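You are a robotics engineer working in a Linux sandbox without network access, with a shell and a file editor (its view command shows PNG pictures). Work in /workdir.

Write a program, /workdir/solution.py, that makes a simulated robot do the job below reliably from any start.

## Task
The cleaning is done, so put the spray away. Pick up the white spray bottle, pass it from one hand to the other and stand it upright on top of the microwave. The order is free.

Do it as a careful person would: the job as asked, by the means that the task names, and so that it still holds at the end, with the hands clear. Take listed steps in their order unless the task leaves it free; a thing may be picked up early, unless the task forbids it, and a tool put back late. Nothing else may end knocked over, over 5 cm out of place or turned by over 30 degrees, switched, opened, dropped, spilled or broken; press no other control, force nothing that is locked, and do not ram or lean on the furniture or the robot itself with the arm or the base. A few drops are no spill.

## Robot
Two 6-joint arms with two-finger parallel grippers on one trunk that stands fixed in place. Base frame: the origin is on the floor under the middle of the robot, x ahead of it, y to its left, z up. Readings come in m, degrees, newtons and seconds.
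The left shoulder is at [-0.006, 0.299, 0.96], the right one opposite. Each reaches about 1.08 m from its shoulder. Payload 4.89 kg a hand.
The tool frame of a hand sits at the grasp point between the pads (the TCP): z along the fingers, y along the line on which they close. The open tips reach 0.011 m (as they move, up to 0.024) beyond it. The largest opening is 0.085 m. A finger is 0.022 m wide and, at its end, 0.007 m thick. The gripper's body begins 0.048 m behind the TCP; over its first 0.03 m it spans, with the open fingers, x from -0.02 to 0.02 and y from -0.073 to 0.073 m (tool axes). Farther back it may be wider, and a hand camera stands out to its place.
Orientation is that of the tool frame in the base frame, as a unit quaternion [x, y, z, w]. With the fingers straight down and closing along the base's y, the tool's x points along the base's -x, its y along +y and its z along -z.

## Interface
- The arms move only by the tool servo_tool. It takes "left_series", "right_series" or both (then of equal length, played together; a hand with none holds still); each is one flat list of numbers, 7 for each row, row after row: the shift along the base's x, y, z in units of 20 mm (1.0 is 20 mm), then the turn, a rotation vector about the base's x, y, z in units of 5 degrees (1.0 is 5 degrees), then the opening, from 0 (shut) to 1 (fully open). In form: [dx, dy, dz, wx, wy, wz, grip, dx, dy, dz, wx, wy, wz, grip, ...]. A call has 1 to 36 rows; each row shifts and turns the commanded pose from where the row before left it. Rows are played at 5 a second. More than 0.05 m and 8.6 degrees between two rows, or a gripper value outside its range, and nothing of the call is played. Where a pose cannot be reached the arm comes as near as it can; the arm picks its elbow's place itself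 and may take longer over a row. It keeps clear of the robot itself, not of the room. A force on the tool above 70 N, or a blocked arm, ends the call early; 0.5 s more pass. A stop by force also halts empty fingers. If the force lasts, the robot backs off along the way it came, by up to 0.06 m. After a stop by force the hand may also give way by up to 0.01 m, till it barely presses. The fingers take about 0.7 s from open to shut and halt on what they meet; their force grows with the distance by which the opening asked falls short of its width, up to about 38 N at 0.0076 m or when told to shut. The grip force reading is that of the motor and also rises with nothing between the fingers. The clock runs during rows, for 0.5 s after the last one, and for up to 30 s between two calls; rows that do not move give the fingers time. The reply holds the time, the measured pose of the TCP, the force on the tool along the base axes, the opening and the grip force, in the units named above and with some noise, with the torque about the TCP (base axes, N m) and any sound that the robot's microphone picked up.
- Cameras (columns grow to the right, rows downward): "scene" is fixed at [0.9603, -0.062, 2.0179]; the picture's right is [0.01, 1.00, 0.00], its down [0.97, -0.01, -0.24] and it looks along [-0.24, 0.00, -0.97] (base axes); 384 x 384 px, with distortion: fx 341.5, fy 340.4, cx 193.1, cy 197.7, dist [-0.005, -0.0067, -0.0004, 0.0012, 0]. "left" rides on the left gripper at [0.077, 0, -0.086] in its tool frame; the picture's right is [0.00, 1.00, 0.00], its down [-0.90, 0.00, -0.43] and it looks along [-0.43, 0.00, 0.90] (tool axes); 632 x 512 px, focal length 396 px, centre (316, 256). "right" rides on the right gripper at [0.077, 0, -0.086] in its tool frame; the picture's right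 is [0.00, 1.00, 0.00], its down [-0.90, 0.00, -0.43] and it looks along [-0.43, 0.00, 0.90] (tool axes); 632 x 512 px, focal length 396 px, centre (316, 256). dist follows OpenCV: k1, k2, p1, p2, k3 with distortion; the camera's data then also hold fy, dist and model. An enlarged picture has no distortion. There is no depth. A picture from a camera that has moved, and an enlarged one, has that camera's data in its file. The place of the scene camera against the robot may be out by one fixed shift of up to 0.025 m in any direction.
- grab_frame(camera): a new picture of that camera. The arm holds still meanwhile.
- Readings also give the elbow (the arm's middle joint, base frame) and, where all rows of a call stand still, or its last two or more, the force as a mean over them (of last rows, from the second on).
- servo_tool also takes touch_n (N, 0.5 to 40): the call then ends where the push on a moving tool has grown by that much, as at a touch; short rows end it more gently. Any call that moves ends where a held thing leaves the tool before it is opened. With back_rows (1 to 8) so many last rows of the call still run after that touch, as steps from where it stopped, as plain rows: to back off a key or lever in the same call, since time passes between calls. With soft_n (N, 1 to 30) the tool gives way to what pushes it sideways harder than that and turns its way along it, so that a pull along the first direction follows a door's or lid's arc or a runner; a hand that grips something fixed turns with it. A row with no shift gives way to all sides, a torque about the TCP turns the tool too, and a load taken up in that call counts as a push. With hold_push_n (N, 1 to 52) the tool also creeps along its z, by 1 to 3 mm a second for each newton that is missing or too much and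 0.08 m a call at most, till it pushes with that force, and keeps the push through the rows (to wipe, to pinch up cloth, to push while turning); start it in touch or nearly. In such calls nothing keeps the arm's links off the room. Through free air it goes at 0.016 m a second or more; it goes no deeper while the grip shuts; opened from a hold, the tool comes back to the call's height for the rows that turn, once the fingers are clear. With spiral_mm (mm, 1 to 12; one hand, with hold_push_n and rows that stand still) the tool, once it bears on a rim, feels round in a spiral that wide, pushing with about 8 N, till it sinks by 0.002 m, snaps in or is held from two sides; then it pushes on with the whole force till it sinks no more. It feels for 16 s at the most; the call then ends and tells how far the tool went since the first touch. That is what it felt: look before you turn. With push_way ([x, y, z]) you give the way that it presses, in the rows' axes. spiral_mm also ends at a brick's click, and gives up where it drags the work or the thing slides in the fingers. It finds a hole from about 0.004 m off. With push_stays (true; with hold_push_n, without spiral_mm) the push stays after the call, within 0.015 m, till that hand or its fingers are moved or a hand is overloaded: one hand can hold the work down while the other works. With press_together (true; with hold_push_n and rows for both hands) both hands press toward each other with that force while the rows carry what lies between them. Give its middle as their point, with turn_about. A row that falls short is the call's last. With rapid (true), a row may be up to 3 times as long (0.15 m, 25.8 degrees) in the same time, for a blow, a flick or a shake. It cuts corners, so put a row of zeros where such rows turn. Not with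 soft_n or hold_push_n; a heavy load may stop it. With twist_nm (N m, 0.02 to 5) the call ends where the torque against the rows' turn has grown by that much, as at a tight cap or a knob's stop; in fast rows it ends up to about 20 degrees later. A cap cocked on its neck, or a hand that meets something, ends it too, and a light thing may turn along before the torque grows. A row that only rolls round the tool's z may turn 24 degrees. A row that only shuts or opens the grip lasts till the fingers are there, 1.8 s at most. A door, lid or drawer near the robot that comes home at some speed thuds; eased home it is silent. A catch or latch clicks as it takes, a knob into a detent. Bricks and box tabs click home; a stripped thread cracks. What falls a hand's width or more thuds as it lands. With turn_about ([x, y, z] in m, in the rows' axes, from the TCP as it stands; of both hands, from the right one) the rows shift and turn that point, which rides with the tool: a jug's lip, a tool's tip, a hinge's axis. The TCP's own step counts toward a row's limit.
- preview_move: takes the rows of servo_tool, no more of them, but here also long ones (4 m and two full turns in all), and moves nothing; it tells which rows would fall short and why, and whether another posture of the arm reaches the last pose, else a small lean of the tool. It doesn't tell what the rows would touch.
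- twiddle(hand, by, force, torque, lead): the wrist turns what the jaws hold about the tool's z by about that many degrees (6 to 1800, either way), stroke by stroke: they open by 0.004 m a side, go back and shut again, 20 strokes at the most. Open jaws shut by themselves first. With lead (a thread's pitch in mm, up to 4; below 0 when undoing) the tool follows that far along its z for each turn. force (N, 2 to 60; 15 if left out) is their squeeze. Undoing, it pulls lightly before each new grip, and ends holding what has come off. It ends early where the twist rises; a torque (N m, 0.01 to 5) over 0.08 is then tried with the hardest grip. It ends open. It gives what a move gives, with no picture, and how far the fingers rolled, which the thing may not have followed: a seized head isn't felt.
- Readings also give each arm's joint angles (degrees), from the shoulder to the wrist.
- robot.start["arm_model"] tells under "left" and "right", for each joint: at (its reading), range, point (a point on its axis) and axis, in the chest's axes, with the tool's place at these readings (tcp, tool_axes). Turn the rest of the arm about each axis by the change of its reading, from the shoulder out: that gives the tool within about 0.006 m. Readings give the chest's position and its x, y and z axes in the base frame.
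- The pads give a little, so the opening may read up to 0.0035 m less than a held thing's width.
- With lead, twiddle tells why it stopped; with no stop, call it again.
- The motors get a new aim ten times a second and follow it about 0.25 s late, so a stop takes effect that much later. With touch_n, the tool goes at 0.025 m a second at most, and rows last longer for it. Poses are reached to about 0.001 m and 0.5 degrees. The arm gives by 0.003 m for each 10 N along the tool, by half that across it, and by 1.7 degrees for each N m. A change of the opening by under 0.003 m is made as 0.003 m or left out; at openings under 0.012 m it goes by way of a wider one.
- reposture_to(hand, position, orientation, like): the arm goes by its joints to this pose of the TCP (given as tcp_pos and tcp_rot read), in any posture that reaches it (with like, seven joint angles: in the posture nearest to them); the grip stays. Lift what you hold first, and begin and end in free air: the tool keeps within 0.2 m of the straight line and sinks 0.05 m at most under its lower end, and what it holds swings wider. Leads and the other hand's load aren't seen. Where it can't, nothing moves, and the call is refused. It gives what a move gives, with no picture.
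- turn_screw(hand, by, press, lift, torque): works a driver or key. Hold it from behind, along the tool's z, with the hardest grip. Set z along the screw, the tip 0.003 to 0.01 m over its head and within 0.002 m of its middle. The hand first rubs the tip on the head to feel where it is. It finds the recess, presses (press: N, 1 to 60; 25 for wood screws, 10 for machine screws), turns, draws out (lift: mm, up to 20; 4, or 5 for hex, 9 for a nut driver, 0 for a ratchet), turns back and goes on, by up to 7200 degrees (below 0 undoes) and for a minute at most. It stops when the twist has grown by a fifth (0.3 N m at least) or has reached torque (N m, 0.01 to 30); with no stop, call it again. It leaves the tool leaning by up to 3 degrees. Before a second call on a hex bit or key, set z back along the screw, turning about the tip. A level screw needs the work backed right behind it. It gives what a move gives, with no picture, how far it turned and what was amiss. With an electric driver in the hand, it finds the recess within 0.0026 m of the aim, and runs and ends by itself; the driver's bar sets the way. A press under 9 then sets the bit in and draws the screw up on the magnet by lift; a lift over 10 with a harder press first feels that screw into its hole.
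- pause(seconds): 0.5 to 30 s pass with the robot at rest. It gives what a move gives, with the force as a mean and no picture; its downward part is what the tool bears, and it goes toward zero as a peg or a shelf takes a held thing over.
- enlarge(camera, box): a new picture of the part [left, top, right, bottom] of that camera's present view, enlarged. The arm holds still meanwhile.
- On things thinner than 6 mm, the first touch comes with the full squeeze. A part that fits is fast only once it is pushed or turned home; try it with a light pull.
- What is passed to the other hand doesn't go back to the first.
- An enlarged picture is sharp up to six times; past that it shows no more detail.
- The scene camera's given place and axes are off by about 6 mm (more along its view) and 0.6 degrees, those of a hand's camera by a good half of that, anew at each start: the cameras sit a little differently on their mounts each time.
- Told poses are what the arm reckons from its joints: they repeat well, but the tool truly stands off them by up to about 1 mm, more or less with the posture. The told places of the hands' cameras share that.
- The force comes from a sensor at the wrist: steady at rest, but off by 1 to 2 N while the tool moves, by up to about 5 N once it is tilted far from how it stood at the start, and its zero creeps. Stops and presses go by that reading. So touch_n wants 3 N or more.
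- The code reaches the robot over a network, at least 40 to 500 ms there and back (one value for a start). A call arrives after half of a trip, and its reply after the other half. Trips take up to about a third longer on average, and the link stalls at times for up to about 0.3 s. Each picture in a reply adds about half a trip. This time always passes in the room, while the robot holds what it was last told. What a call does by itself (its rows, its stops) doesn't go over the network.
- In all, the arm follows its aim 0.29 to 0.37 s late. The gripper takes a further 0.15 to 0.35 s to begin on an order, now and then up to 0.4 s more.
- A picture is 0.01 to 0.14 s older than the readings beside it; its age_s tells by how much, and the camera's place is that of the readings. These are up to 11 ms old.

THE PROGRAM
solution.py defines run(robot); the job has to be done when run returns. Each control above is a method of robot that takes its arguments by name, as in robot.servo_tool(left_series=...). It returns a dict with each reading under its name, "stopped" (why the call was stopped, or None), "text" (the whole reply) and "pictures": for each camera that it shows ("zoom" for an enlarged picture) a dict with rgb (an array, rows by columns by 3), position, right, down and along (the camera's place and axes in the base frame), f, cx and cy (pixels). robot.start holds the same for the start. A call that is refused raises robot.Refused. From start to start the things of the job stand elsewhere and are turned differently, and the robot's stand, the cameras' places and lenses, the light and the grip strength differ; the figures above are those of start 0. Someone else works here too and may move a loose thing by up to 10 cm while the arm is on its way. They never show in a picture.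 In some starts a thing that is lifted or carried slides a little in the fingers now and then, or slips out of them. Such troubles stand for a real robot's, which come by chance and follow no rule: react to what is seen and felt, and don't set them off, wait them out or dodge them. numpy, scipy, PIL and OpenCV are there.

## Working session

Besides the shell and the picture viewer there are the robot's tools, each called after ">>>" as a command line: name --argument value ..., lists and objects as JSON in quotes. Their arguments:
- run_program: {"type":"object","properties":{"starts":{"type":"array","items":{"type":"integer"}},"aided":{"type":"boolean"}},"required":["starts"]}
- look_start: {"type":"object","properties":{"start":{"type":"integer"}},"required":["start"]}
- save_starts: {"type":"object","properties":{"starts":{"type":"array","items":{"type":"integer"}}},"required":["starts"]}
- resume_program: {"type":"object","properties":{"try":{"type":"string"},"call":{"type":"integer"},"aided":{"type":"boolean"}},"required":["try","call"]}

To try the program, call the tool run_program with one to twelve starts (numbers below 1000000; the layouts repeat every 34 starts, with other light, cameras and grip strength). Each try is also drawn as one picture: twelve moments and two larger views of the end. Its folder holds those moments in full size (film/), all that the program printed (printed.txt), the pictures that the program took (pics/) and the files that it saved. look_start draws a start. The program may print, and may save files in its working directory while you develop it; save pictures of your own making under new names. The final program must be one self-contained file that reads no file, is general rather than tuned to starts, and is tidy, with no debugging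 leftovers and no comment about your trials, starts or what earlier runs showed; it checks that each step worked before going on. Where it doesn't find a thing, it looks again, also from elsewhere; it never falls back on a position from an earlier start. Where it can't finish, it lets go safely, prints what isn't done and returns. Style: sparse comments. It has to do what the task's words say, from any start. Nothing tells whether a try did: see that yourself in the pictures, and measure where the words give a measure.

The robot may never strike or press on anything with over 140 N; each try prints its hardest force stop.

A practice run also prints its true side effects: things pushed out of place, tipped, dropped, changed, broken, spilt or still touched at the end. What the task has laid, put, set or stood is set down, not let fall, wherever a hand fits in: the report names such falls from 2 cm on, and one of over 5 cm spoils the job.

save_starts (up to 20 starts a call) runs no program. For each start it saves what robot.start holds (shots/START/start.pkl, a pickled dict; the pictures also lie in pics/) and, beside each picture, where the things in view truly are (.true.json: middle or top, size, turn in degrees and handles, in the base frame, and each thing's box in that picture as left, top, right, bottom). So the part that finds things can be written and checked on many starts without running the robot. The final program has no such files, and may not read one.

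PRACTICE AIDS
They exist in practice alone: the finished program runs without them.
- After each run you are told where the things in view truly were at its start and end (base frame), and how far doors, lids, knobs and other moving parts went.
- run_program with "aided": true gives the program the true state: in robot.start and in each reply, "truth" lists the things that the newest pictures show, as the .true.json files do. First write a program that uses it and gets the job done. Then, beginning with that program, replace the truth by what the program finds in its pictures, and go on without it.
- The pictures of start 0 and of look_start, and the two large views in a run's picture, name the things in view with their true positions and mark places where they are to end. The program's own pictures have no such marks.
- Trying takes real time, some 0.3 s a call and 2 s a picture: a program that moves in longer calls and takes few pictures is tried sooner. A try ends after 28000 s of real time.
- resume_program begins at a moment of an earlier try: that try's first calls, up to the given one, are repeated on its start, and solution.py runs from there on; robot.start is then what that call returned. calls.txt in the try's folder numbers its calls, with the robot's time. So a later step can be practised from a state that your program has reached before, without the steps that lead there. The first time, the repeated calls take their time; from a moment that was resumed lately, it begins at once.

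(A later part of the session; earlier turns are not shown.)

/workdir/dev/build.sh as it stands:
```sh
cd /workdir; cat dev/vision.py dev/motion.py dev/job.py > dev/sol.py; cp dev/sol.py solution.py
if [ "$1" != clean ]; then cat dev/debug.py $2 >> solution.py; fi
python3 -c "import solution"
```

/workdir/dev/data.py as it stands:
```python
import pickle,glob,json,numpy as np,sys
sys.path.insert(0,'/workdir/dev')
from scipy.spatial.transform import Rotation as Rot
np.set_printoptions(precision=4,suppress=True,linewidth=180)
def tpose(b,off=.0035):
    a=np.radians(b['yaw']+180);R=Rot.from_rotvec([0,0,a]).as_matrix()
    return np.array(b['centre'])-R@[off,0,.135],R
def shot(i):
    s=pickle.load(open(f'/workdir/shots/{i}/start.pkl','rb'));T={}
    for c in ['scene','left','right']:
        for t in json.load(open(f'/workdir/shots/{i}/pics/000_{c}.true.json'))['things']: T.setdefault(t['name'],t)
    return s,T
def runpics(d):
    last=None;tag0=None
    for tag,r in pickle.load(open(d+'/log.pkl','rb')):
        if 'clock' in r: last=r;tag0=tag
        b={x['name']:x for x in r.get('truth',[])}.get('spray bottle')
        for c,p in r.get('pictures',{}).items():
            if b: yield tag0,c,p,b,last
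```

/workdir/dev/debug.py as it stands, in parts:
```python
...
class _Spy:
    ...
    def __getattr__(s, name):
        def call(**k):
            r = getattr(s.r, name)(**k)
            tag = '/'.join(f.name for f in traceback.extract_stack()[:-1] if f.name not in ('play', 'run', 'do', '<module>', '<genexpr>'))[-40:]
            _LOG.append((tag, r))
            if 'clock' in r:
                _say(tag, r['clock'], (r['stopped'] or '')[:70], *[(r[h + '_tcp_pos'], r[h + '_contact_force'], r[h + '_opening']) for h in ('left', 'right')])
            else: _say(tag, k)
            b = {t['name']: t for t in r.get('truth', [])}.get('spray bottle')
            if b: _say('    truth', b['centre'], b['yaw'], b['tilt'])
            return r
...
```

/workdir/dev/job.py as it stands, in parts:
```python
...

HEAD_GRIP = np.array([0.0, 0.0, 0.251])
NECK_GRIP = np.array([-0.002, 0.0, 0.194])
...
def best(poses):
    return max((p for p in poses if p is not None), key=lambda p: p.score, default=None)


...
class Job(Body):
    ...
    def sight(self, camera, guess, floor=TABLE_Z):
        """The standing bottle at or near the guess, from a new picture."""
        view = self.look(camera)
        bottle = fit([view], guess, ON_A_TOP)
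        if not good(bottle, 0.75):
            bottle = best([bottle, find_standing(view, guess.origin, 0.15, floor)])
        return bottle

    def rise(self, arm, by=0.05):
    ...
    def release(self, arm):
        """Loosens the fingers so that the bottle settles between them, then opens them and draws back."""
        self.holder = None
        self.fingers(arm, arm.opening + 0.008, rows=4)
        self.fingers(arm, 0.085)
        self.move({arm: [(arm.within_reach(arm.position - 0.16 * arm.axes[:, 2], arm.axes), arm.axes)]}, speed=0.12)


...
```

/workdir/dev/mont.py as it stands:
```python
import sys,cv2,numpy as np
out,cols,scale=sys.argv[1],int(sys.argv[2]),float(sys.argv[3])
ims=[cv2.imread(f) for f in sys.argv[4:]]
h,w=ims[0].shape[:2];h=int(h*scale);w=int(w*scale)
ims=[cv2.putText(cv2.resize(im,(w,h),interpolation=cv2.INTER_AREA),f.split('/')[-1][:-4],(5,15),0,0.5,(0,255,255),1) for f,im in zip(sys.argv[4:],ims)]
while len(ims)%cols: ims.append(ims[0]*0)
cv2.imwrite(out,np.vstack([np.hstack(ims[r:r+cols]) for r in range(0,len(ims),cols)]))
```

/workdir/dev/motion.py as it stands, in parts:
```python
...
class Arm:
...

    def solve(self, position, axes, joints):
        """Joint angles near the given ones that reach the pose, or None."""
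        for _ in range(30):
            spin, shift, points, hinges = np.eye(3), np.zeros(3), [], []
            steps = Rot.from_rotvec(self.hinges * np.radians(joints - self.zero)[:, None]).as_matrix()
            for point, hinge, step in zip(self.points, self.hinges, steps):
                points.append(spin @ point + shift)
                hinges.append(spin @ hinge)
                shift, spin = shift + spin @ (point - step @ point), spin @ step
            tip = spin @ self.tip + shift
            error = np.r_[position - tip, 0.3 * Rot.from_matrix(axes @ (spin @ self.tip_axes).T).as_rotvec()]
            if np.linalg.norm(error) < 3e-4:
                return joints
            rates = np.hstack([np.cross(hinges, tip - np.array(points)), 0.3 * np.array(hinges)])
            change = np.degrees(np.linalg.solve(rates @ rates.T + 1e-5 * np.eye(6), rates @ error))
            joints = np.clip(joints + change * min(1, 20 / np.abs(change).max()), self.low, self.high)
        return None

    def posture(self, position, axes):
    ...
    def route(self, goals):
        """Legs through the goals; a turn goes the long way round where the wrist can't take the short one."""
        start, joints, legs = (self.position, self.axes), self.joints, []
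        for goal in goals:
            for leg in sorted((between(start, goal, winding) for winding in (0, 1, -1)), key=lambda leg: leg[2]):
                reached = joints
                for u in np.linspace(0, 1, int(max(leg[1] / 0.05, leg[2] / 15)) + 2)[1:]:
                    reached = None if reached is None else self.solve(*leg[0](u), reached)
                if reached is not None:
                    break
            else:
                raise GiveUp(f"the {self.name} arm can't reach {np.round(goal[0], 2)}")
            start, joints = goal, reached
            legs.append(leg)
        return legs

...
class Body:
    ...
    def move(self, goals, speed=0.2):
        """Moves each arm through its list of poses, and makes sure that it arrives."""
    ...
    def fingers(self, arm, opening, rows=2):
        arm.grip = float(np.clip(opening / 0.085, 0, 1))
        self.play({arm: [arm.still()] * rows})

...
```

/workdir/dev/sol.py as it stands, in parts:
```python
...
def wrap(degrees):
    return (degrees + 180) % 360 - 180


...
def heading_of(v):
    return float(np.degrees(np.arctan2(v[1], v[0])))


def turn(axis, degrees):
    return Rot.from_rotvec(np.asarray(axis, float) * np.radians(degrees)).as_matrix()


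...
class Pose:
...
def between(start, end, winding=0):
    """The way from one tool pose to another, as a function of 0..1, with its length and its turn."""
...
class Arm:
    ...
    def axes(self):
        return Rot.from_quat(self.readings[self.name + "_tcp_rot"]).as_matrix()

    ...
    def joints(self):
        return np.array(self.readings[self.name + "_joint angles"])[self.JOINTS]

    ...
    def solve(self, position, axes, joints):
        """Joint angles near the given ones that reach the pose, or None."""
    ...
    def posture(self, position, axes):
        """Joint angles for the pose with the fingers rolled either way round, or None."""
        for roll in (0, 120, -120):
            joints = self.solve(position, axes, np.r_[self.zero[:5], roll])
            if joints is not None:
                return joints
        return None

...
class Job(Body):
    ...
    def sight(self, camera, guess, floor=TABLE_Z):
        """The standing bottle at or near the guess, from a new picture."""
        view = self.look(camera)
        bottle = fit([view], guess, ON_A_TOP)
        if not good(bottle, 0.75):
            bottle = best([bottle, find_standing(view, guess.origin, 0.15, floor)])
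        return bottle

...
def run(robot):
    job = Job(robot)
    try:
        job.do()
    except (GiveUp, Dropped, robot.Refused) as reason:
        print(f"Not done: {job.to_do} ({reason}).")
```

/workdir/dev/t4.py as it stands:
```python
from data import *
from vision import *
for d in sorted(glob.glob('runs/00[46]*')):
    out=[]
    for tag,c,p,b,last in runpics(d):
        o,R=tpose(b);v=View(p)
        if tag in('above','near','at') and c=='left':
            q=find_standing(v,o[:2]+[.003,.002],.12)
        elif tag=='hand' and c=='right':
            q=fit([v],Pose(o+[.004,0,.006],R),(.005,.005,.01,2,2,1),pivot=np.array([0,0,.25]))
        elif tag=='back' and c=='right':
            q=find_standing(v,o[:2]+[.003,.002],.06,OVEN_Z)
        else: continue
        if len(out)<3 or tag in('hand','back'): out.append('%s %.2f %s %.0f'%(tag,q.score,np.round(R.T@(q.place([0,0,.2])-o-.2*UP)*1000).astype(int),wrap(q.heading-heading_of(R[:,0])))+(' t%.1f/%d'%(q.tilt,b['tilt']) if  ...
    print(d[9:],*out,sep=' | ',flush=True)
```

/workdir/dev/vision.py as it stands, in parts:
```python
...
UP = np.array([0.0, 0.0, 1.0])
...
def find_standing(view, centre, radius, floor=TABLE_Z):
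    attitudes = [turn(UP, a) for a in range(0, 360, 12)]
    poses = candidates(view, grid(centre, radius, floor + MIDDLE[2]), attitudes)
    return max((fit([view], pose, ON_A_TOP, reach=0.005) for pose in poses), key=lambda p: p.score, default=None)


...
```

```bash
cd /workdir; cut -c1-150 /tmp/b.txt | awk -F'|' '{print $1,$3}' | tr '\n' ';'; echo; python3 dev/t4.py
```

```text
20   scene 0.70 (true 0.70) [7 6 0]    2 3.9s;21   scene 0.85 (true 0.85) [22  1  0]   -1 3.8s;22   scene 0.71 (true 0.71) [17  2  0]   -1 4.2s;23   scene 0.67 (true 0.67) [-21  -3   0]    2 4.3s;24   scene 0.63 (true 0.63) [5 3 0]   -0 4.2s;25   scene 0.68 (true 0.08) [20 21  0]    1 5.1s;26   scene 0.42 (true 0.42) [-11  13   0]   -1 4.4s;27   scene 0.81 (true 0.81) [6 8 0]   -1 4.2s;28   scene 0.56 (true 0.53) [-4 17  0]    1 4.1s;29   scene 0.57 (true 0.57) [-12  -1   0]    0 3.6s;30   scene 0.76 (true 0.73) [-18   2   0]    1 3.5s;31   scene 0.76 (true 0.76) [ 8 26  0]   -0 5.0s;32   scene 0.65 (true 0.65) [ 13 -10   0]   -0 3.9s;33   scene 0.70 (true 0.70) [-6  1  0]   -1 4.1s;34   scene 0.76 (true 0.25) [-16  18   0]    2 3.5s;35   scene 0.82 (true 0.27) [20 18  0]    0 3.7s;36   scene 0.76 (true 0.76) [-4 13  0]   -1 3.6s;37   scene 0.70 (true 0.70) [-2 -9  0]    2 3.2s;38   scene 0.70 (true 0.71) [-14  -5   0]   -2 3.4s;39   scene 0.78 (true 0.78) [-4 12  0]    0 3.2s;
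start0 | above 0.93 [-3  0 -2] -1 | near 0.92 [-2  0 -5] -1 | at 0.49 [ 2 -1 -6] -0
start1 | above 0.92 [-2  0 -2] 0 | near 0.73 [ 0  0 -4] 0 | at 0.52 [ 2  0 -7] -0 | hand 0.68 [ 0 -4 -1] -0 t1.3/1 | back 0.56 [ 3 -3  0] -0
start22 | above 0.87 [ 1  3 -1] -1 | near 0.89 [ 1  1 -2] -1 | at 0.55 [ 2  1 -5] -1 | hand 0.66 [-6 -1 -1] -0 t0.1/0 | back 0.62 [-3 -1 -1] -0
start10 | above 0.93 [-2 -1  0] -0 | near 0.91 [-2 -1  0] -0 | at 0.60 [-3 -1 -3] -0 | hand 0.68 [0 2 1] -0 t1.1/0 | back 0.56 [3 3 1] 0
start11 | above 0.95 [-1 -3 -1] 0 | near 0.94 [ 0 -3 -3] 0 | at 0.57 [ 0 -3 -7] -1 | hand 0.61 [ 3 -2 -4] 0 t0.8/0 | back 0.52 [ 6 -2 -2] -0
start12 | above 0.94 [-3  0  1] -0 | near 0.92 [-2  0  0] -0 | at 0.59 [-1  0 -4] -0
start13 | above 0.91 [-2  3  0] 0 | near 0.87 [-3  2  0] 0 | at 0.84 [-2  3  0] -1 | hand 0.64 [-1  0 -3] -0 t1.4/1 | back 0.57 [ 2  1 -1] 0
start2 | above 0.94 [ 7  1 -1] -1 | near 0.92 [ 7  1 -1] -1 | at 0.54 [ 6  1 -3] -0 | hand 0.63 [-1 -2  1] 0 t1.1/1 | back 0.56 [ 1 -2  1] -0
start3 | above 0.95 [-4  1  0] 0 | near 0.94 [-3  1  0] 0 | at 0.61 [-3  2 -4] 0 | hand 0.67 [-2 -2 -4] -0 t1.1/0 | back 0.61 [ 8 -2 -2] 0
start4 | above 0.95 [-2 -2 -1] 0 | near 0.94 [-2 -1 -2] 0 | at 0.86 [-1 -1 -1] 2 | hand 0.61 [ 6 -4  0] 0 t1.2/1 | back 0.57 [ 6 -3  0] -2
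start5 | above 0.95 [3 0 1] 0 | near 0.94 [ 3 -1  2] 0 | at 0.81 [ 2 -1  0] 1 | hand 0.61 [ 3 -4 -1] 0 t0.9/1 | back 0.59 [ 3 -4  0] -0
start6 | above 0.93 [ 3  0 -1] 0 | near 0.93 [ 3  0 -2] 0 | at 0.58 [ 2  0 -4] -0 | hand 0.65 [1 1 0] -0 t2.4/2 | back 0.51 [ 1 -1  0] 0
start7 | above 0.92 [ 2  1 -1] -1 | near 0.92 [ 2  0 -2] -1 | at 0.80 [ 2 -1 -3] 1 | hand 0.62 [-6  0 -6] -0 t1.1/0 | back 0.56 [ 6  2 -2] -1
start8 | above 0.93 [2 2 0] -0 | near 0.92 [3 2 0] -0 | at 0.56 [ 3  2 -3] -0 | hand 0.60 [ 5 -6 -2] -0 t2.5/3 | back 0.55 [ 6 -5 -1] -1
start9 | above 0.95 [-4  0 -1] -0 | near 0.94 [-3  1 -3] -0 | at 0.59 [-2  1 -5] -0 | hand 0.65 [-5 -2 -6] 0 t1.6/1 | back 0.49 [ 8 -2 -2] -0
```

>>> run_program --starts '[0,1,22]' --aided true

```text
start 0: the program ran to its end; ended at 63 s after 26 calls; force stops 0; side effects: spray is still touched; picture: runs/007_start0/film.png
truly, at the start (base frame, m): spray bottle middle [0.642, 0.141, 0.895], turned -96.0 degrees; microwave top top [0.886, -0.221, 1.03], turned -135.0 degrees; microwave power dial middle [0.617, -0.197, 0.954], turned to 180.0 degrees (shut 0.0, open 180.0); spray bottle trigger middle [0.646, 0.178, 0.985], turned to -0.0 degrees (shut 0.0, open 20.0)
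truly, at the end (base frame, m): spray bottle middle [0.733, -0.216, 1.166], turned -69.0 degrees; microwave top top [0.886, -0.221, 1.03], turned -135.0 degrees; spray bottle trigger middle [0.723, -0.182, 1.256], turned to -0.0 degrees (shut 0.0, open 20.0); microwave power dial middle [0.617, -0.197, 0.954], turned to 180.0 degrees (shut 0.0, open 180.0); microwave timer dial middle [0.617, -0.197, 0.857], turned to 0.0 degrees (shut 0.0, open 300.0); microwave door middle [0.798, -0.054, 0.901], turned to 0.0 degrees (shut 0.0, open 100.0)
truly, parts that move: microwave power dial turns from 0 (shut) to 180 (open) degrees: 180 at the start, 180 to 180 on the way, 180 at the end; spray bottle trigger turns from 0 (shut) to 20 (open) degrees: -0 at the start, -0 to -0 on the way, -0 at the end; microwave door turns from 0 (shut) to 100 (open) degrees: 0 at the start, 0 to 0 on the way, 0 at the end; lunch box lid turns from 0 (shut) to 105 (open) degrees: -0 at the start, -0 to -0 on the way, -0 at the end; microwave timer dial turns from 0 (shut) to 300 (open) degrees: 0 at the start, 0 to 0 on the way, 0 at the end; microwave turntable turns from 0 (shut) to 90 (open) degrees: 0 at the start, 0 to 0 on the way, 0 at the end
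Done: the bottle stands on the microwave.

start 1: the program ran to its end; ended at 58 s after 24 calls; force stops 0; side effects: none; picture: runs/007_start1/film.png
truly, at the start (base frame, m): spray bottle middle [0.701, 0.289, 0.895], turned 125.0 degrees; microwave top top [0.85, -0.186, 1.03], turned -135.0 degrees; microwave power dial middle [0.581, -0.162, 0.954], turned to 180.0 degrees (shut 0.0, open 180.0)
truly, at the end (base frame, m): spray bottle middle [0.839, -0.182, 1.165], turned -161.0 degrees; microwave top top [0.85, -0.186, 1.03], turned -135.0 degrees; spray bottle trigger middle [0.874, -0.17, 1.255], turned to -0.0 degrees (shut 0.0, open 20.0); microwave power dial middle [0.581, -0.162, 0.954], turned to 180.0 degrees (shut 0.0, open 180.0); microwave timer dial middle [0.581, -0.162, 0.857], turned to 0.0 degrees (shut 0.0, open 300.0); microwave door middle [0.763, -0.019, 0.901], turned to 0.0 degrees (shut 0.0, open 100.0)
truly, parts that move: microwave power dial turns from 0 (shut) to 180 (open) degrees: 180 at the start, 180 to 180 on the way, 180 at the end; spray bottle trigger turns from 0 (shut) to 20 (open) degrees: -0 at the start, -0 to -0 on the way, -0 at the end; microwave door turns from 0 (shut) to 100 (open) degrees: 0 at the start, 0 to 0 on the way, 0 at the end; lunch box lid turns from 0 (shut) to 105 (open) degrees: -0 at the start, -0 to -0 on the way, -0 at the end; microwave timer dial turns from 0 (shut) to 300 (open) degrees: 0 at the start, 0 to 0 on the way, 0 at the end; microwave turntable turns from 0 (shut) to 90 (open) degrees: 0 at the start, 0 to 0 on the way, 0 at the end
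Done: the bottle stands on the microwave.

start 22: the program ran to its end; ended at 0 s after 0 calls; force stops 0; side effects: none; picture: runs/007_start22/film.png
truly, at the start (base frame, m): spray bottle middle [0.874, 0.128, 0.895], turned -115.0 degrees; microwave top top [0.921, -0.186, 1.03], turned -135.0 degrees
truly, at the end (base frame, m): spray bottle middle [0.874, 0.128, 0.895], turned -115.0 degrees; microwave top top [0.921, -0.186, 1.03], turned -135.0 degrees
Not done: pick up the bottle, pass it to the other hand and stand it on the microwave (the left arm can't reach [0.83 0.15 1.16]).
```

```bash
cd /workdir; grep -v '^    fit' runs/007_start0/trace.txt | cut -c1-220; grep fit runs/007_start0/trace.txt | tail -22
```

```text
_run_module_as_main/_run_code/pick/move 8.7  ([0.6268, 0.1488, 1.1618], [-0.1, 0.1, 0.3], 0.0853) ([0.4999, -0.2703, 1.3006], [-0.3, -2.1, 1.7], 0.0853)
    truth [0.642, 0.141, 0.895] -96.0 0
module_as_main/_run_code/pick/sight/look {'camera': 'left'}
    truth [0.642, 0.141, 0.895] -96.0 0
_run_module_as_main/_run_code/pick/move 11.6  ([0.6413, 0.1356, 1.0727], [-0.2, -0.1, 0.6], 0.0585) ([0.4999, -0.2703, 1.2993], [-0.6, -2.5, 1.9], 0.0853)
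    truth [0.642, 0.141, 0.895] -96.0 0
module_as_main/_run_code/pick/sight/look {'camera': 'left'}
    truth [0.642, 0.141, 0.895] -96.0 0
_run_module_as_main/_run_code/pick/move 14.3  ([0.6416, 0.1353, 1.056], [0.2, -0.4, 0.2], 0.0585) ([0.5, -0.2702, 1.2993], [-0.4, -2.0, 2.2], 0.0853)
    truth [0.642, 0.141, 0.895] -96.0 0
_run_module_as_main/_run_code/pick/feel 18.0  ([0.6416, 0.1363, 1.0049], [0.2, 0.0, 0.4], 0.0585) ([0.4999, -0.2702, 1.2994], [-0.4, -1.9, 2.1], 0.0853)
    truth [0.642, 0.141, 0.895] -96.0 0
_run_module_as_main/_run_code/pick/look {'camera': 'left'}
    truth [0.642, 0.141, 0.895] -96.0 0
un_module_as_main/_run_code/pick/fingers 21.5  ([0.6416, 0.1364, 1.0049], [-0.5, -0.2, 0.5], 0.0328) ([0.4999, -0.2702, 1.2994], [-0.4, -2.2, 1.9], 0.0853)
    truth [0.643, 0.141, 0.895] -96.0 0
_run_module_as_main/_run_code/pick/move 24.5  ([0.6418, 0.1359, 1.146], [0.2, 0.0, -7.9], 0.0328) ([0.5001, -0.2701, 1.2993], [-0.8, -1.8, 2.0], 0.0853)
    truth [0.643, 0.141, 1.036] -96.0 0
un_module_as_main/_run_code/present/move 27.2  ([0.52, 0.1002, 1.3009], [0.1, 0.9, -7.8], 0.024) ([0.4999, -0.27, 1.2994], [-0.4, -2.1, 2.1], 0.0853)
    truth [0.523, 0.103, 1.184] -135.0 0
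_module_as_main/_run_code/hand_over/move 30.2  ([0.5204, 0.1, 1.3006], [-0.2, 0.4, -8.1], 0.024) ([0.4124, -0.0074, 1.2441], [0.6, -1.7, 2.1], 0.0853)
    truth [0.524, 0.103, 1.184] -135.0 0
_module_as_main/_run_code/hand_over/look {'camera': 'right'}
    truth [0.524, 0.103, 1.184] -135.0 0
_module_as_main/_run_code/hand_over/move 34.1  ([0.5204, 0.1, 1.3006], [0.0, 0.4, -8.1], 0.024) ([0.5166, 0.0952, 1.2427], [0.4, -1.2, 1.7], 0.0853)
    truth [0.524, 0.103, 1.184] -135.0 0
dule_as_main/_run_code/hand_over/fingers 36.6  ([0.5207, 0.099, 1.3008], [2.1, -1.3, -8.9], 0.024) ([0.5161, 0.0948, 1.2429], [-1.0, 0.0, 2.9], 0.03)
    truth [0.524, 0.102, 1.184] -135.0 0
dule_as_main/_run_code/hand_over/fingers 38.9  ([0.52, 0.0992, 1.3009], [0.0, 0.1, -0.1], 0.0705) ([0.5164, 0.095, 1.2417], [0.6, -0.7, 0.4], 0.03)
    truth [0.524, 0.102, 1.183] -135.0 0
_module_as_main/_run_code/hand_over/move 41.0  ([0.5203, 0.0995, 1.3609], [0.1, 0.3, 0.2], 0.0705) ([0.5163, 0.095, 1.2417], [0.9, -0.4, 0.5], 0.03)
    truth [0.524, 0.102, 1.183] -135.0 0
n_module_as_main/_run_code/set_down/move 46.1  ([0.5795, 0.2495, 1.3596], [0.0, 1.3, -0.6], 0.0853) ([0.8756, -0.2103, 1.2599], [-0.8, -1.8, -5.6], 0.0295)
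    truth [0.886, -0.208, 1.198] -160.0 0
ain/_run_code/set_down/measure_held/look {'camera': 'left'}
    truth [0.886, -0.208, 1.198] -160.0 0
n_module_as_main/_run_code/set_down/move 48.9  ([0.5799, 0.2496, 1.3595], [0.2, 1.2, -0.7], 0.0853) ([0.8758, -0.2105, 1.2523], [-0.7, -1.8, -6.0], 0.0295)
    truth [0.884, -0.207, 1.19] -160.0 2
ain/_run_code/set_down/measure_held/look {'camera': 'left'}
    truth [0.884, -0.207, 1.19] -160.0 2
n_module_as_main/_run_code/set_down/move 51.7  ([0.5797, 0.2496, 1.3595], [0.0, 1.5, -0.7], 0.0853) ([0.8754, -0.211, 1.2454], [-0.8, -1.5, -5.7], 0.0295)
    truth [0.884, -0.207, 1.183] -160.0 1
n_module_as_main/_run_code/set_down/feel 54.6 stopped in row 10 (right hand): the force on the tool changed by as mu ([0.5797, 0.2496, 1.3595], [0.1, 1.3, -0.8], 0.0853) ([0.8759, -0.2104, 1.2277], [0.5, -1.0, -0.9], 0.0
    truth [0.881, -0.208, 1.165] -160.0 1
_main/_run_code/set_down/release/fingers 56.8  ([0.5796, 0.2496, 1.3595], [0.0, 1.1, -0.8], 0.0853) ([0.8761, -0.2106, 1.227], [-0.5, -1.6, -1.3], 0.0375)
    truth [0.88, -0.205, 1.165] -159.0 0
_main/_run_code/set_down/release/fingers 59.1  ([0.5797, 0.2496, 1.3595], [-0.1, 1.2, -0.6], 0.0853) ([0.8758, -0.2109, 1.2266], [-0.2, -2.5, -3.2], 0.0853)
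    truth [0.86, -0.187, 1.165] -159.0 0
_as_main/_run_code/set_down/release/move 62.0  ([0.5798, 0.2494, 1.3595], [0.4, 1.3, -0.9], 0.0853) ([0.7253, -0.2649, 1.2277], [-0.1, -2.2, -5.5], 0.0853)
    truth [0.733, -0.216, 1.166] -69.0 2
le_as_main/_run_code/set_down/sight/look {'camera': 'left'}
    truth [0.733, -0.216, 1.166] -69.0 2
    fit 0.47 [0.6384 0.1492 0.7601] h101.9 t0.0
    fit 0.52 [0.6275 0.1513 0.7601] h-92.4 t0.0
    fit 0.52 [0.6276 0.1512 0.7601] h-93.3 t0.0
    fit 0.92 [0.6407 0.1352 0.7577] h83.0 t0.0
    fit 0.92 [0.6416 0.136  0.7544] h83.3 t0.1
    fit 0.56 [0.6425 0.1389 0.7492] h83.9 t0.2
    fit 0.66 [0.517  0.0942 1.0487] h44.9 t0.7
    fit 0.67 [0.5162 0.0935 1.0487] h45.0 t1.0
    fit 0.19 [0.5129 0.0904 1.0256] h44.3 t2.1
    fit 0.74 [ 0.8897 -0.2136  1.0576] h22.6 t2.1
    fit 0.75 [ 0.8895 -0.213   1.0576] h22.7 t1.9
    fit 0.75 [ 0.8899 -0.2137  1.0576] h22.5 t2.3
    fit 0.75 [ 0.884  -0.211   1.0498] h23.4 t0.3
    fit 0.75 [ 0.884  -0.2117  1.0496] h23.3 t0.3
    fit 0.74 [ 0.8845 -0.212   1.0496] h23.3 t0.3
    fit 0.02 [ 0.887  -0.2079  1.0304] h45.8 t0.0
    fit 0.71 [ 0.7349 -0.2176  1.0285] h111.6 t0.1
    fit 0.55 [ 0.7495 -0.2534  1.0291] h114.3 t0.0
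    fit 0.65 [ 0.7359 -0.2201  1.0295] h-69.9 t0.0
    fit 0.60 [ 0.7443 -0.2415  1.029 ] h-70.7 t0.0
    fit 0.56 [ 0.7532 -0.263   1.0291] h114.2 t0.0
    fit 0.40 [ 0.7712 -0.3104  1.0299] h-72.0 t0.0
```

View /workdir/runs/007_start0/film.png

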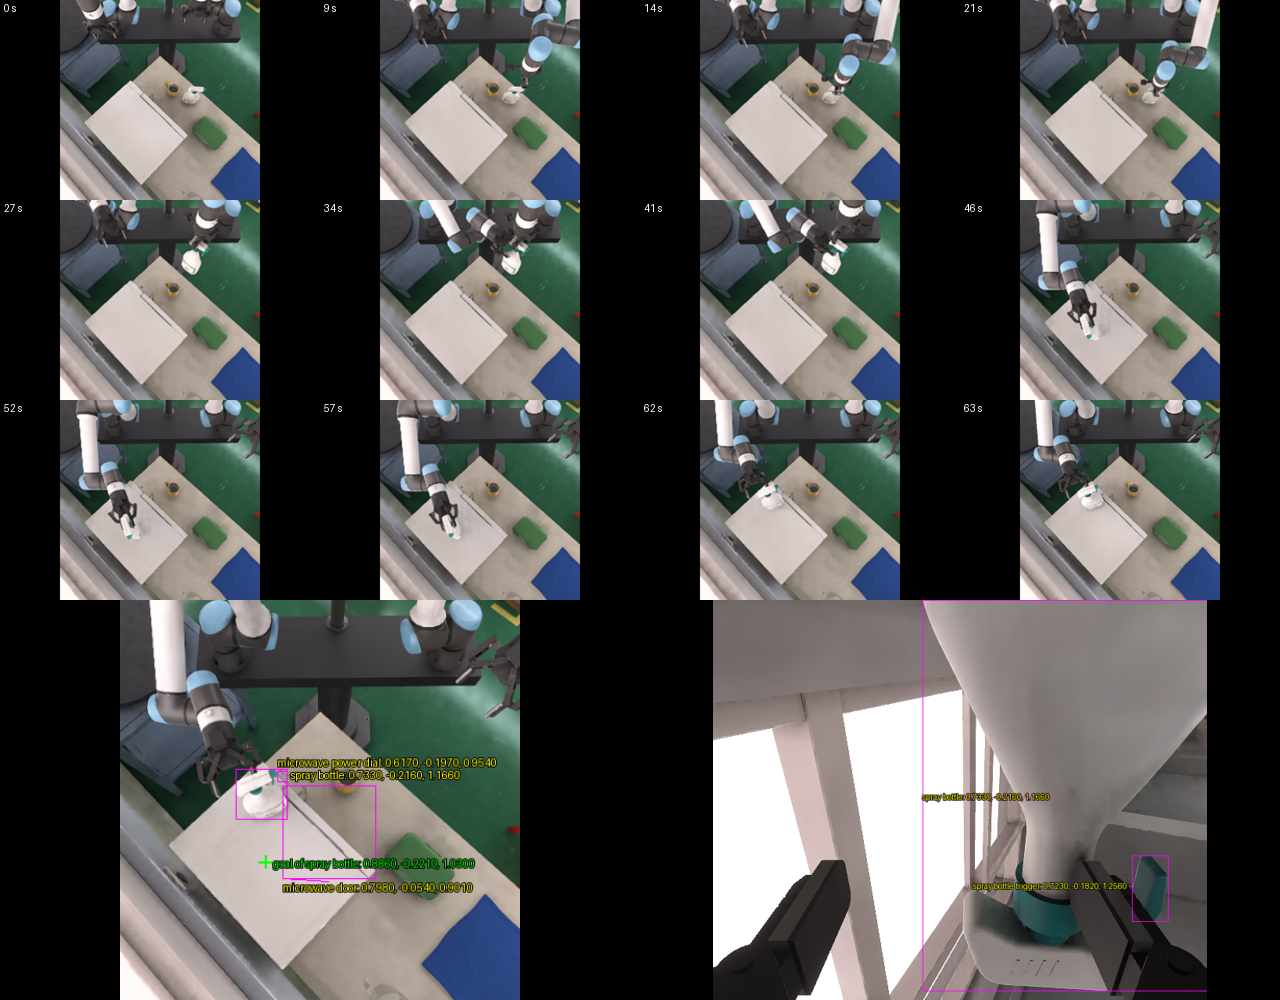

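```bash
cd /workdir; ls runs/007_start0/* | head -70; grep -v '^    fit' runs/007_start1/trace.txt | sed 's/.*_code//' | cut -c1-220 | tail -22; cat runs/007_start0/calls.txt | cut -c1-200
```

```text
runs/007_start0/calls.txt
runs/007_start0/film.png
runs/007_start0/log.pkl
runs/007_start0/printed.txt
runs/007_start0/solution.py
runs/007_start0/trace.txt

runs/007_start0/film:
00_0s.png
01_9s.png
02_14s.png
03_21s.png
04_27s.png
05_34s.png
06_41s.png
07_46s.png
08_52s.png
09_57s.png
10_62s.png
11_63s.png

runs/007_start0/pics:
000_left.json
000_left.png
000_right.json
000_right.png
000_scene.json
000_scene.png
003_left.json
003_left.png
005_left.json
005_left.png
009_left.json
009_left.png
016_right.json
016_right.png
025_left.json
025_left.png
027_left.json
027_left.png
036_left.json
036_left.png
/hand_over/fingers 36.8  ([0.5199, 0.1004, 1.301], [0.8, -0.5, -8.8], 0.0328) ([0.5181, 0.0986, 1.2483], [-0.6, -0.6, -1.0], 0.03)
    truth [0.523, 0.103, 1.19] -136.0 0
/hand_over/fingers 38.6  ([0.5202, 0.1005, 1.3016], [-0.1, 0.0, -0.5], 0.0704) ([0.5181, 0.0985, 1.2472], [0.1, -0.9, -3.2], 0.03)
    truth [0.523, 0.103, 1.189] -136.0 0
/hand_over/move 40.5  ([0.5198, 0.1005, 1.3609], [0.0, -0.3, -0.2], 0.0704) ([0.5181, 0.0984, 1.2472], [-0.2, -0.8, -3.3], 0.03)
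    truth [0.523, 0.103, 1.189] -136.0 0
/set_down/move 45.4  ([0.5803, 0.2498, 1.3602], [2.0, -1.0, -3.3], 0.0853) ([0.8349, -0.1846, 1.26], [0.3, -0.4, -9.1], 0.03)
    truth [0.84, -0.183, 1.202] -161.0 0
/set_down/measure_held/look {'camera': 'left'}
    truth [0.84, -0.183, 1.202] -161.0 0
/set_down/move 47.8  ([0.5801, 0.2497, 1.3601], [1.4, -0.7, -3.5], 0.0853) ([0.8346, -0.185, 1.2495], [0.4, -0.8, -8.8], 0.03)
    truth [0.84, -0.183, 1.191] -161.0 0
/set_down/feel 51.1 stopped in row 13 (right hand): the force on the tool changed by as mu ([0.5801, 0.2498, 1.3601], [1.7, -0.9, -3.3], 0.0853) ([0.834, -0.1844, 1.2233], [0.1, -0.3, -5.0], 0.03)
    truth [0.84, -0.182, 1.165] -161.0 0
/set_down/release/fingers 53.2  ([0.5799, 0.2498, 1.3602], [1.8, -1.1, -3.3], 0.0853) ([0.835, -0.1848, 1.2235], [0.0, -0.7, -1.3], 0.0379)
    truth [0.839, -0.182, 1.165] -161.0 0
/set_down/release/fingers 55.1  ([0.5799, 0.2498, 1.3602], [1.6, -1.1, -3.3], 0.0853) ([0.835, -0.1848, 1.2235], [0.4, -1.1, -1.3], 0.0853)
    truth [0.839, -0.182, 1.165] -161.0 0
/set_down/release/move 57.8  ([0.58, 0.2497, 1.3602], [1.5, -1.5, -3.4], 0.0853) ([0.6835, -0.239, 1.2245], [0.5, -0.8, -1.1], 0.0853)
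    truth [0.839, -0.182, 1.165] -161.0 0
/set_down/sight/look {'camera': 'left'}
    truth [0.839, -0.182, 1.165] -161.0 0
1 8.7 s servo_tool
2 9.1 s grab_frame
3 11.6 s servo_tool
4 12.1 s grab_frame
5 14.3 s servo_tool
6 18.0 s servo_tool
7 18.4 s grab_frame
8 21.5 s servo_tool
9 24.5 s servo_tool
10 27.2 s servo_tool
11 30.2 s servo_tool
12 30.7 s grab_frame
13 34.1 s servo_tool
14 36.6 s servo_tool
15 38.9 s servo_tool
16 41.0 s servo_tool
17 46.1 s servo_tool
18 46.6 s grab_frame
19 48.9 s servo_tool
20 49.4 s grab_frame
21 51.7 s servo_tool
22 54.6 s servo_tool
23 56.8 s servo_tool
24 59.1 s servo_tool
25 62.0 s servo_tool
26 62.4 s grab_frame
```

```bash
cd /workdir; python3 dev/mont.py /tmp/m.png 3 1 runs/007_start0/pics/027_left.png runs/007_start0/pics/036_left.png runs/007_start0/film/11_63s.png; python3 - <<'E'
import cv2
a=cv2.imread('/workdir/runs/007_start0/pics/027_left.png');b=cv2.imread('/workdir/runs/007_start0/pics/036_left.png')
print(a.shape)
cv2.imwrite('/tmp/m.png',cv2.resize(cv2.hconcat([a,b]),None,fx=1.3,fy=1.3,interpolation=cv2.INTER_CUBIC))
import pickle
for tag,r in pickle.load(open('/workdir/runs/007_start0/log.pkl','rb'))[-9:]:
    if 'clock' in r: print(tag[-25:],r['clock'],r['right_contact_force'],r['right_wrist_torque'],r['right_finger_force'],r['right_tcp_rot'])
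E
```

```text
(512, 632, 3)
n/_run_code/set_down/move 48.9 [-0.7, -1.8, -6.0] [-0.2, 0.38, 0.25] 38.1 [-0.115, 0.705, 0.13, 0.688]
n/_run_code/set_down/move 51.7 [-0.8, -1.5, -5.7] [-0.21, 0.43, 0.2] 37.8 [-0.115, 0.702, 0.129, 0.69]
n/_run_code/set_down/feel 54.6 [0.5, -1.0, -0.9] [-0.22, 0.33, 0.22] 37.7 [-0.116, 0.701, 0.129, 0.692]
/set_down/release/fingers 56.8 [-0.5, -1.6, -1.3] [-0.23, 0.38, 0.27] 0.5 [-0.117, 0.701, 0.129, 0.692]
/set_down/release/fingers 59.1 [-0.2, -2.5, -3.2] [-0.35, 0.22, 0.37] 0.0 [-0.117, 0.701, 0.129, 0.692]
ode/set_down/release/move 62.0 [-0.1, -2.2, -5.5] [-0.49, 0.36, 0.31] 0.0 [-0.118, 0.703, 0.127, 0.69]
```

View /tmp/m.png

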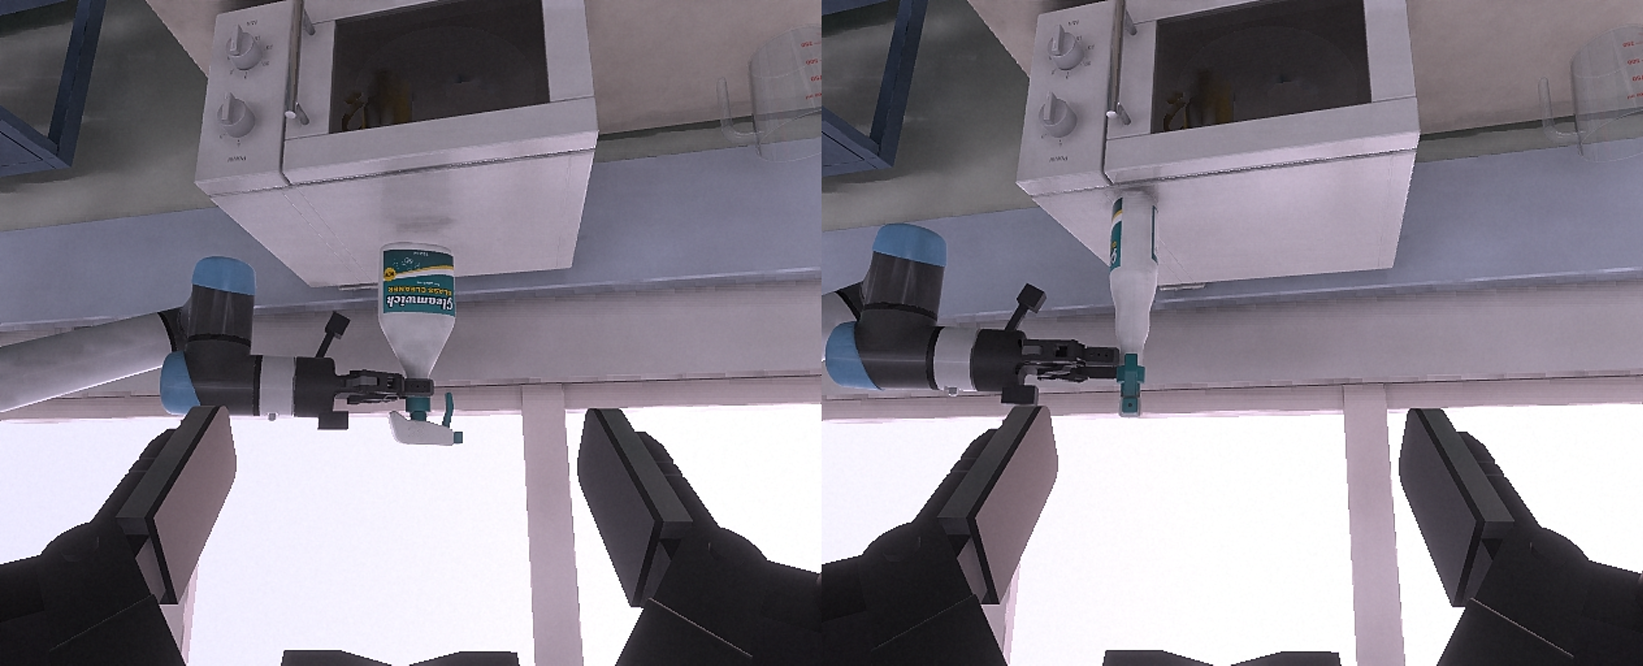

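```bash
cd /workdir; cat > dev/dry.py <<'E'
"""Kinematic dry run of the planning with a fake robot and perfect sight."""
from data import *
import importlib.util
spec=importlib.util.spec_from_file_location('sol','/workdir/dev/sol.py');S=importlib.util.module_from_spec(spec);spec.loader.exec_module(S)
class Fake:
    class Refused(Exception): pass
    def __init__(s,start,bottle,oven):
        s.start=start;s.r=dict(start);s.b=bottle;s.oven=oven;s.hold=[];s.rel=None;s.t=0;s.worst=1e9;s.rows=0
        s.arms={h:S.Arm(h,s.r) for h in('left','right')}
    def servo_tool(s,touch_n=None,**k):
        stop=None
        for h,a in s.arms.items():
            if h+'_series' not in k: continue
            p,R,q=a.position,a.axes,a.joints
            for row in np.reshape(k[h+'_series'],(-1,7)):
                assert np.linalg.norm(row[:3])*.02<=.05 and np.linalg.norm(row[3:6])*5<=8.6
                p=p+row[:3]*.02;R=Rot.from_rotvec(np.radians(row[3:6]*5)).as_matrix()@R
                q2=a.solve(p,R,q)
                if q2 is None: s.miss=getattr(s,'miss',0)+1
                else: q=q2
                if s.hold==[h]:
                    s.b=S.Pose(p+R@s.rel.origin,R@s.rel.axes,.9)
                    if touch_n and h=='right' and s.b.origin[2]<=1.03: stop='touch';break
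            s.r[h+'_tcp_pos']=p;s.r[h+'_tcp_rot']=Rot.from_matrix(R).as_quat()
            s.r[h+'_joint angles']=np.insert(q,2,0)
            o=row[6]*.085
            if o<.01:
                o={'left':.024,'right':.03}[h]
                if h not in s.hold: s.hold.append(h)
            elif h in s.hold: s.hold.remove(h)
            s.r[h+'_opening']=o
        if len(s.hold)==1:
            a=s.arms[s.hold[0]];s.rel=S.Pose(a.axes.T@(s.b.origin-a.position),a.axes.T@s.b.axes)
        s.rows+=len(list(k.values())[0])//7
        return dict(s.r,stopped=stop)
    def grab_frame(s,camera): return {'pictures':{camera:None}}
def dry(i,shift=(0,0),yaw=0):
    st,T=shot(i) if i not in C else C[i];C[i]=st,T
    o,R=tpose(T['spray bottle']);ov=S.Pose(T['microwave top']['top'] if 'top' in T['microwave top'] else T['microwave top']['centre'],S.turn(S.UP,45),.8)
    f=Fake(st,S.Pose(o+[*shift,0],S.turn(S.UP,yaw)@R,.9),ov)
    S.View=lambda p:None
    cp=lambda *a,**k:S.Pose(f.b.origin,f.b.axes,.9)
    S.fit=S.find_standing=S.find_anyhow=cp;S.find_oven=lambda v:ov
    out=[];S.print=lambda *a:out.append(' '.join(map(str,a)))
    S.run(f)
    return out,f
C={}
if __name__=='__main__':
    rng=np.random.default_rng(0);bad=0;n=0
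    for i in range(34):
        for k in range(int(sys.argv[1])):
            a=rng.uniform(0,6.3);sh=np.array([np.cos(a),np.sin(a)])*rng.uniform(.03,.1)*(k>0);yaw=rng.uniform(-180,180)*(k>0)
            out,f=dry(i,sh,yaw);n+=1
            if not out[-1].startswith('Done') or hasattr(f,'miss'):
                o,R=tpose(C[i][1]['spray bottle']);bad+=1
                print(i,k,(o[:2]+sh).round(3),'r%.3f'%np.hypot(*(o[:2]+sh-[0,.3])),round(S.wrap(S.heading_of(R[:,0])+yaw)),out[-1][-60:],getattr(f,'miss',''),flush=True)
    print(bad,'of',n)
E
cd dev; time python3 dry.py 1; grep -n "0\.25" ../runs/006_start12/solution.py | head
```

```text
0 of 34
real	0m6.131s
user	0m5.587s
sys	0m0.296s
```

```bash
cd /workdir/dev; time python3 dry.py 12; python3 - <<'E'
from data import *
s,T=shot(22)
m=s['arm_model']['left']
for k in m: print(k,np.round(m[k],3).tolist())
print(s['chest position'])
E
grep -n "25" ../runs/006_start12/solution.py | head
```

```text
22 6 [0.899 0.182] r0.906 -118 n the microwave (the left arm can't reach [0.52 0.1  1.3 ]). 
22 9 [0.925 0.078] r0.952 38 n the microwave (the left arm can't reach [0.88 0.1  1.16]). 
26 7 [0.896 0.14 ] r0.911 -115 n the microwave (the left arm can't reach [0.84 0.16 1.16]). 
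32 5 [0.828 0.042] r0.868 -127 n the microwave (the left arm can't reach [0.81 0.05 1.16]). 
32 7 [0.847 0.004] r0.897 52 n the microwave (the left arm can't reach [0.79 0.03 1.16]). 
32 11 [0.868 0.054] r0.902 57 n the microwave (the left arm can't reach [0.81 0.08 1.16]). 
6 of 408
at [31.86, -0.72, 0.0, 71.06, 70.33, 90.0, 31.85]
range [[-170.0, 170.0], [-95.0, 112.0], [0.0, 0.0], [2.0, 164.0], [-66.0, 273.0], [-170.0, 170.0], [-175.0, 175.0]]
point [[0.06, 0.42, 0.0], [-0.013, 0.303, 0.0], [-0.013, 0.303, 0.0], [0.052, 0.417, 0.425], [0.365, 0.222, 0.557], [0.298, 0.114, 0.557], [0.383, 0.061, 0.457]]
axis [[0.0, 0.0, -1.0], [0.528, 0.849, 0.0], [0.0, 0.0, 0.0], [0.528, 0.849, 0.0], [-0.528, -0.849, 0.0], [0.849, -0.528, -0.0], [0.0, -0.0, 1.0]]
72:    b.move('at',v=.02,left=[(within(o+.295*UP,.855),pitched(h,90)),(o+.252*UP,pitched(h,90))])
75:    r=b.move('lift',v=.025,left=(within(o+.39*UP,.79),pitched(h,90)))
78:    r=b.move('hand',left=[((b.pose('left')[0]+H+.252*UP)/2,pitched((h+e)/2,90)),(H+.252*UP,pitched(e,90))])
87:    r=b.move('carry',right=[(np.r_[p[:2],1.28],pitched(A,P)),(np.r_[G[:2],1.28],pitched(10,P)),(np.r_[G[:2],1.255],pitched(10,P))])
real	1m2.650s
user	0m59.881s
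sys	0m0.363s
Traceback (most recent call last):
  File "<stdin>", line 4, in <module>
numpy._core._exceptions._UFuncOutputCastingError: Cannot cast ufunc 'multiply' output from dtype('float64') to dtype('bool') with casting rule 'same_kind'
```

```bash
cd /workdir; python3 - <<'E'
p='dev/motion.py'; s=open(p).read()
s=s.replace('''    def solve(self, position, axes, joints):
        """Joint angles near the given ones that reach the pose, or None."""
        for _ in range(30):''','''    def solve(self, position, axes, joints, slack=0.0):
        """Joint angles near the given ones that reach the pose, or None."""
        nearest = (slack, None)
        for _ in range(30):''')
s=s.replace('''                return joints
            rates =''','''                return joints
            if np.linalg.norm(error) < nearest[0]:
                nearest = (np.linalg.norm(error), joints)
            rates =''')
s=s.replace('''self.low, self.high)
        return None
''','''self.low, self.high)
        return nearest[1]
''')
s=s.replace("self.solve(*leg[0](u), reached)","self.solve(*leg[0](u), reached, slack=0.012)")
open(p,'w').write(s)
p='dev/job.py'; s=open(p).read()
s=s.replace("HEAD_GRIP = np.array([0.0, 0.0, 0.251])","HEAD_GRIP = np.array([0.0, 0.0, 0.253])")
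s=s.replace('''            bottle = best([bottle, find_standing(view, guess.origin, 0.15, floor)])
        return bottle
''','''            bottle = best([bottle, find_standing(view, guess.origin, 0.15, floor)])
        return Pose(np.r_[bottle.origin[:2], floor], turn(UP, bottle.heading), bottle.score)
''')
s=s.replace('''        """Loosens the fingers so that the bottle settles between them, then opens them and draws back."""
        self.holder = None
        self.fingers(arm, arm.opening + 0.008, rows=4)
        self.fingers(arm, 0.085)
''','''        """Loosens the fingers and sinks them clear of the collar, which would else hang on them."""
        self.holder = None
        self.fingers(arm, arm.opening + 0.009)
        self.move({arm: [(arm.position - 0.006 * UP, arm.axes)]}, speed=0.015)
        self.fingers(arm, 0.085)
''')
open(p,'w').write(s)
p='dev/debug.py'; s=open(p).read()
s=s.replace("'<genexpr>')","'<genexpr>', '_run_module_as_main', '_run_code')")
open(p,'w').write(s)
E
sh dev/build.sh; cd dev; time python3 dry.py 12
```

```text
22 6 [0.899 0.182] r0.906 -118 n the microwave (the left arm can't reach [0.52 0.1  1.3 ]). 
22 9 [0.925 0.078] r0.952 38 n the microwave (the left arm can't reach [0.88 0.1  1.16]). 
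26 7 [0.896 0.14 ] r0.911 -115  stand it on the microwave (the bottle stands out of reach). 
32 5 [0.828 0.042] r0.868 -127 n the microwave (the left arm can't reach [0.81 0.05 1.16]). 
32 7 [0.847 0.004] r0.897 52 n the microwave (the left arm can't reach [0.79 0.03 1.16]). 
32 11 [0.868 0.054] r0.902 57 n the microwave (the left arm can't reach [0.81 0.08 1.16]). 
6 of 408
real	1m2.265s
user	1m1.083s
sys	0m0.102s
```

```bash
cd /workdir/dev; cat > /tmp/d.py <<'E'
import sys;sys.path.insert(0,'/workdir/dev')
from dry import *
orig=S.Arm.route
def route(self,goals):
    try: return orig(self,goals)
    except S.GiveUp:
        print('from',self.position,self.joints.round(),'goals',[(g[0],g[1][:,2],g[1][:,0]) for g in goals],'posture',self.posture(*goals[-1]))
        for w in (0,1,-1):
            leg=S.between((self.position,self.axes),goals[0],w);q=self.joints
            for u in np.linspace(0,1,30):
                q2=self.solve(*leg[0](u),q,.012)
                if q2 is None: print(w,'fail at',u,q.round());break
                q=q2
        raise
S.Arm.route=route
for i,xy,h in((32,(.828,.042),-127),(22,(.899,.182),-118),(22,(.925,.078),38)):
    o,R=tpose(shot(i)[1]['spray bottle'])
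    print(dry(i,np.array(xy)-o[:2],h-S.heading_of(R[:,0]))[0])
E
python3 /tmp/d.py
```

```text
from [0.383  0.0624 1.2749] [32. -1. 71. 70. 90. 32.] goals [(array([0.8066, 0.0525, 1.163 ]), array([ 0.3009,  0.3993, -0.866 ]), array([0.5212, 0.6916, 0.5   ]))] posture [  25.1346   55.1582   11.0454   72.9818  119.2959 -103.6422]
0 fail at 0.7586206896551724 [ 26.  51.   8.  49. 110. -64.]
1 fail at 0.6551724137931034 [ 19.  15.  70. 103.  85. 164.]
-1 fail at 0.41379310344827586 [  26.    9.   71.   90.   94. -160.]
["Not done: pick up the bottle, pass it to the other hand and stand it on the microwave (the left arm can't reach [0.81 0.05 1.16])."]
from [0.8685 0.1906 1.153 ] [  15.   56.   12.   75.  119. -105.] goals [(array([0.52 , 0.1  , 1.303]), array([-0.3536, -0.3536, -0.866 ]), array([-0.6124, -0.6124,  0.5   ]))] posture [10.2013 18.6251 43.8719 44.2565 65.7554 51.2549]
0 fail at 0.034482758620689655 [  15.   56.   12.   75.  119. -105.]
1 fail at 0.034482758620689655 [  15.   56.   12.   75.  119. -105.]
-1 fail at 0.3448275862068966 [  12.   19.   71.  120.   96. -169.]
["Not done: pick up the bottle, pass it to the other hand and stand it on the microwave (the left arm can't reach [0.52 0.1  1.3 ])."]
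from [0.3833 0.0615 1.2748] [32. -1. 71. 70. 90. 32.] goals [(array([0.8766, 0.0971, 1.163 ]), array([ 0.394 ,  0.3078, -0.866 ]), array([0.6824, 0.5332, 0.5   ]))] posture [  19.4862   56.1315   12.014    85.3886  114.9345 -126.3544]
0 fail at 0.7241379310344828 [ 23.  50.   8.  53. 110. -74.]
1 fail at 0.7241379310344828 [ 15.  22.  63. 105.  85. 166.]
-1 fail at 0.41379310344827586 [  22.   10.   70.   91.   92. -168.]
["Not done: pick up the bottle, pass it to the other hand and stand it on the microwave (the left arm can't reach [0.88 0.1  1.16])."]
```

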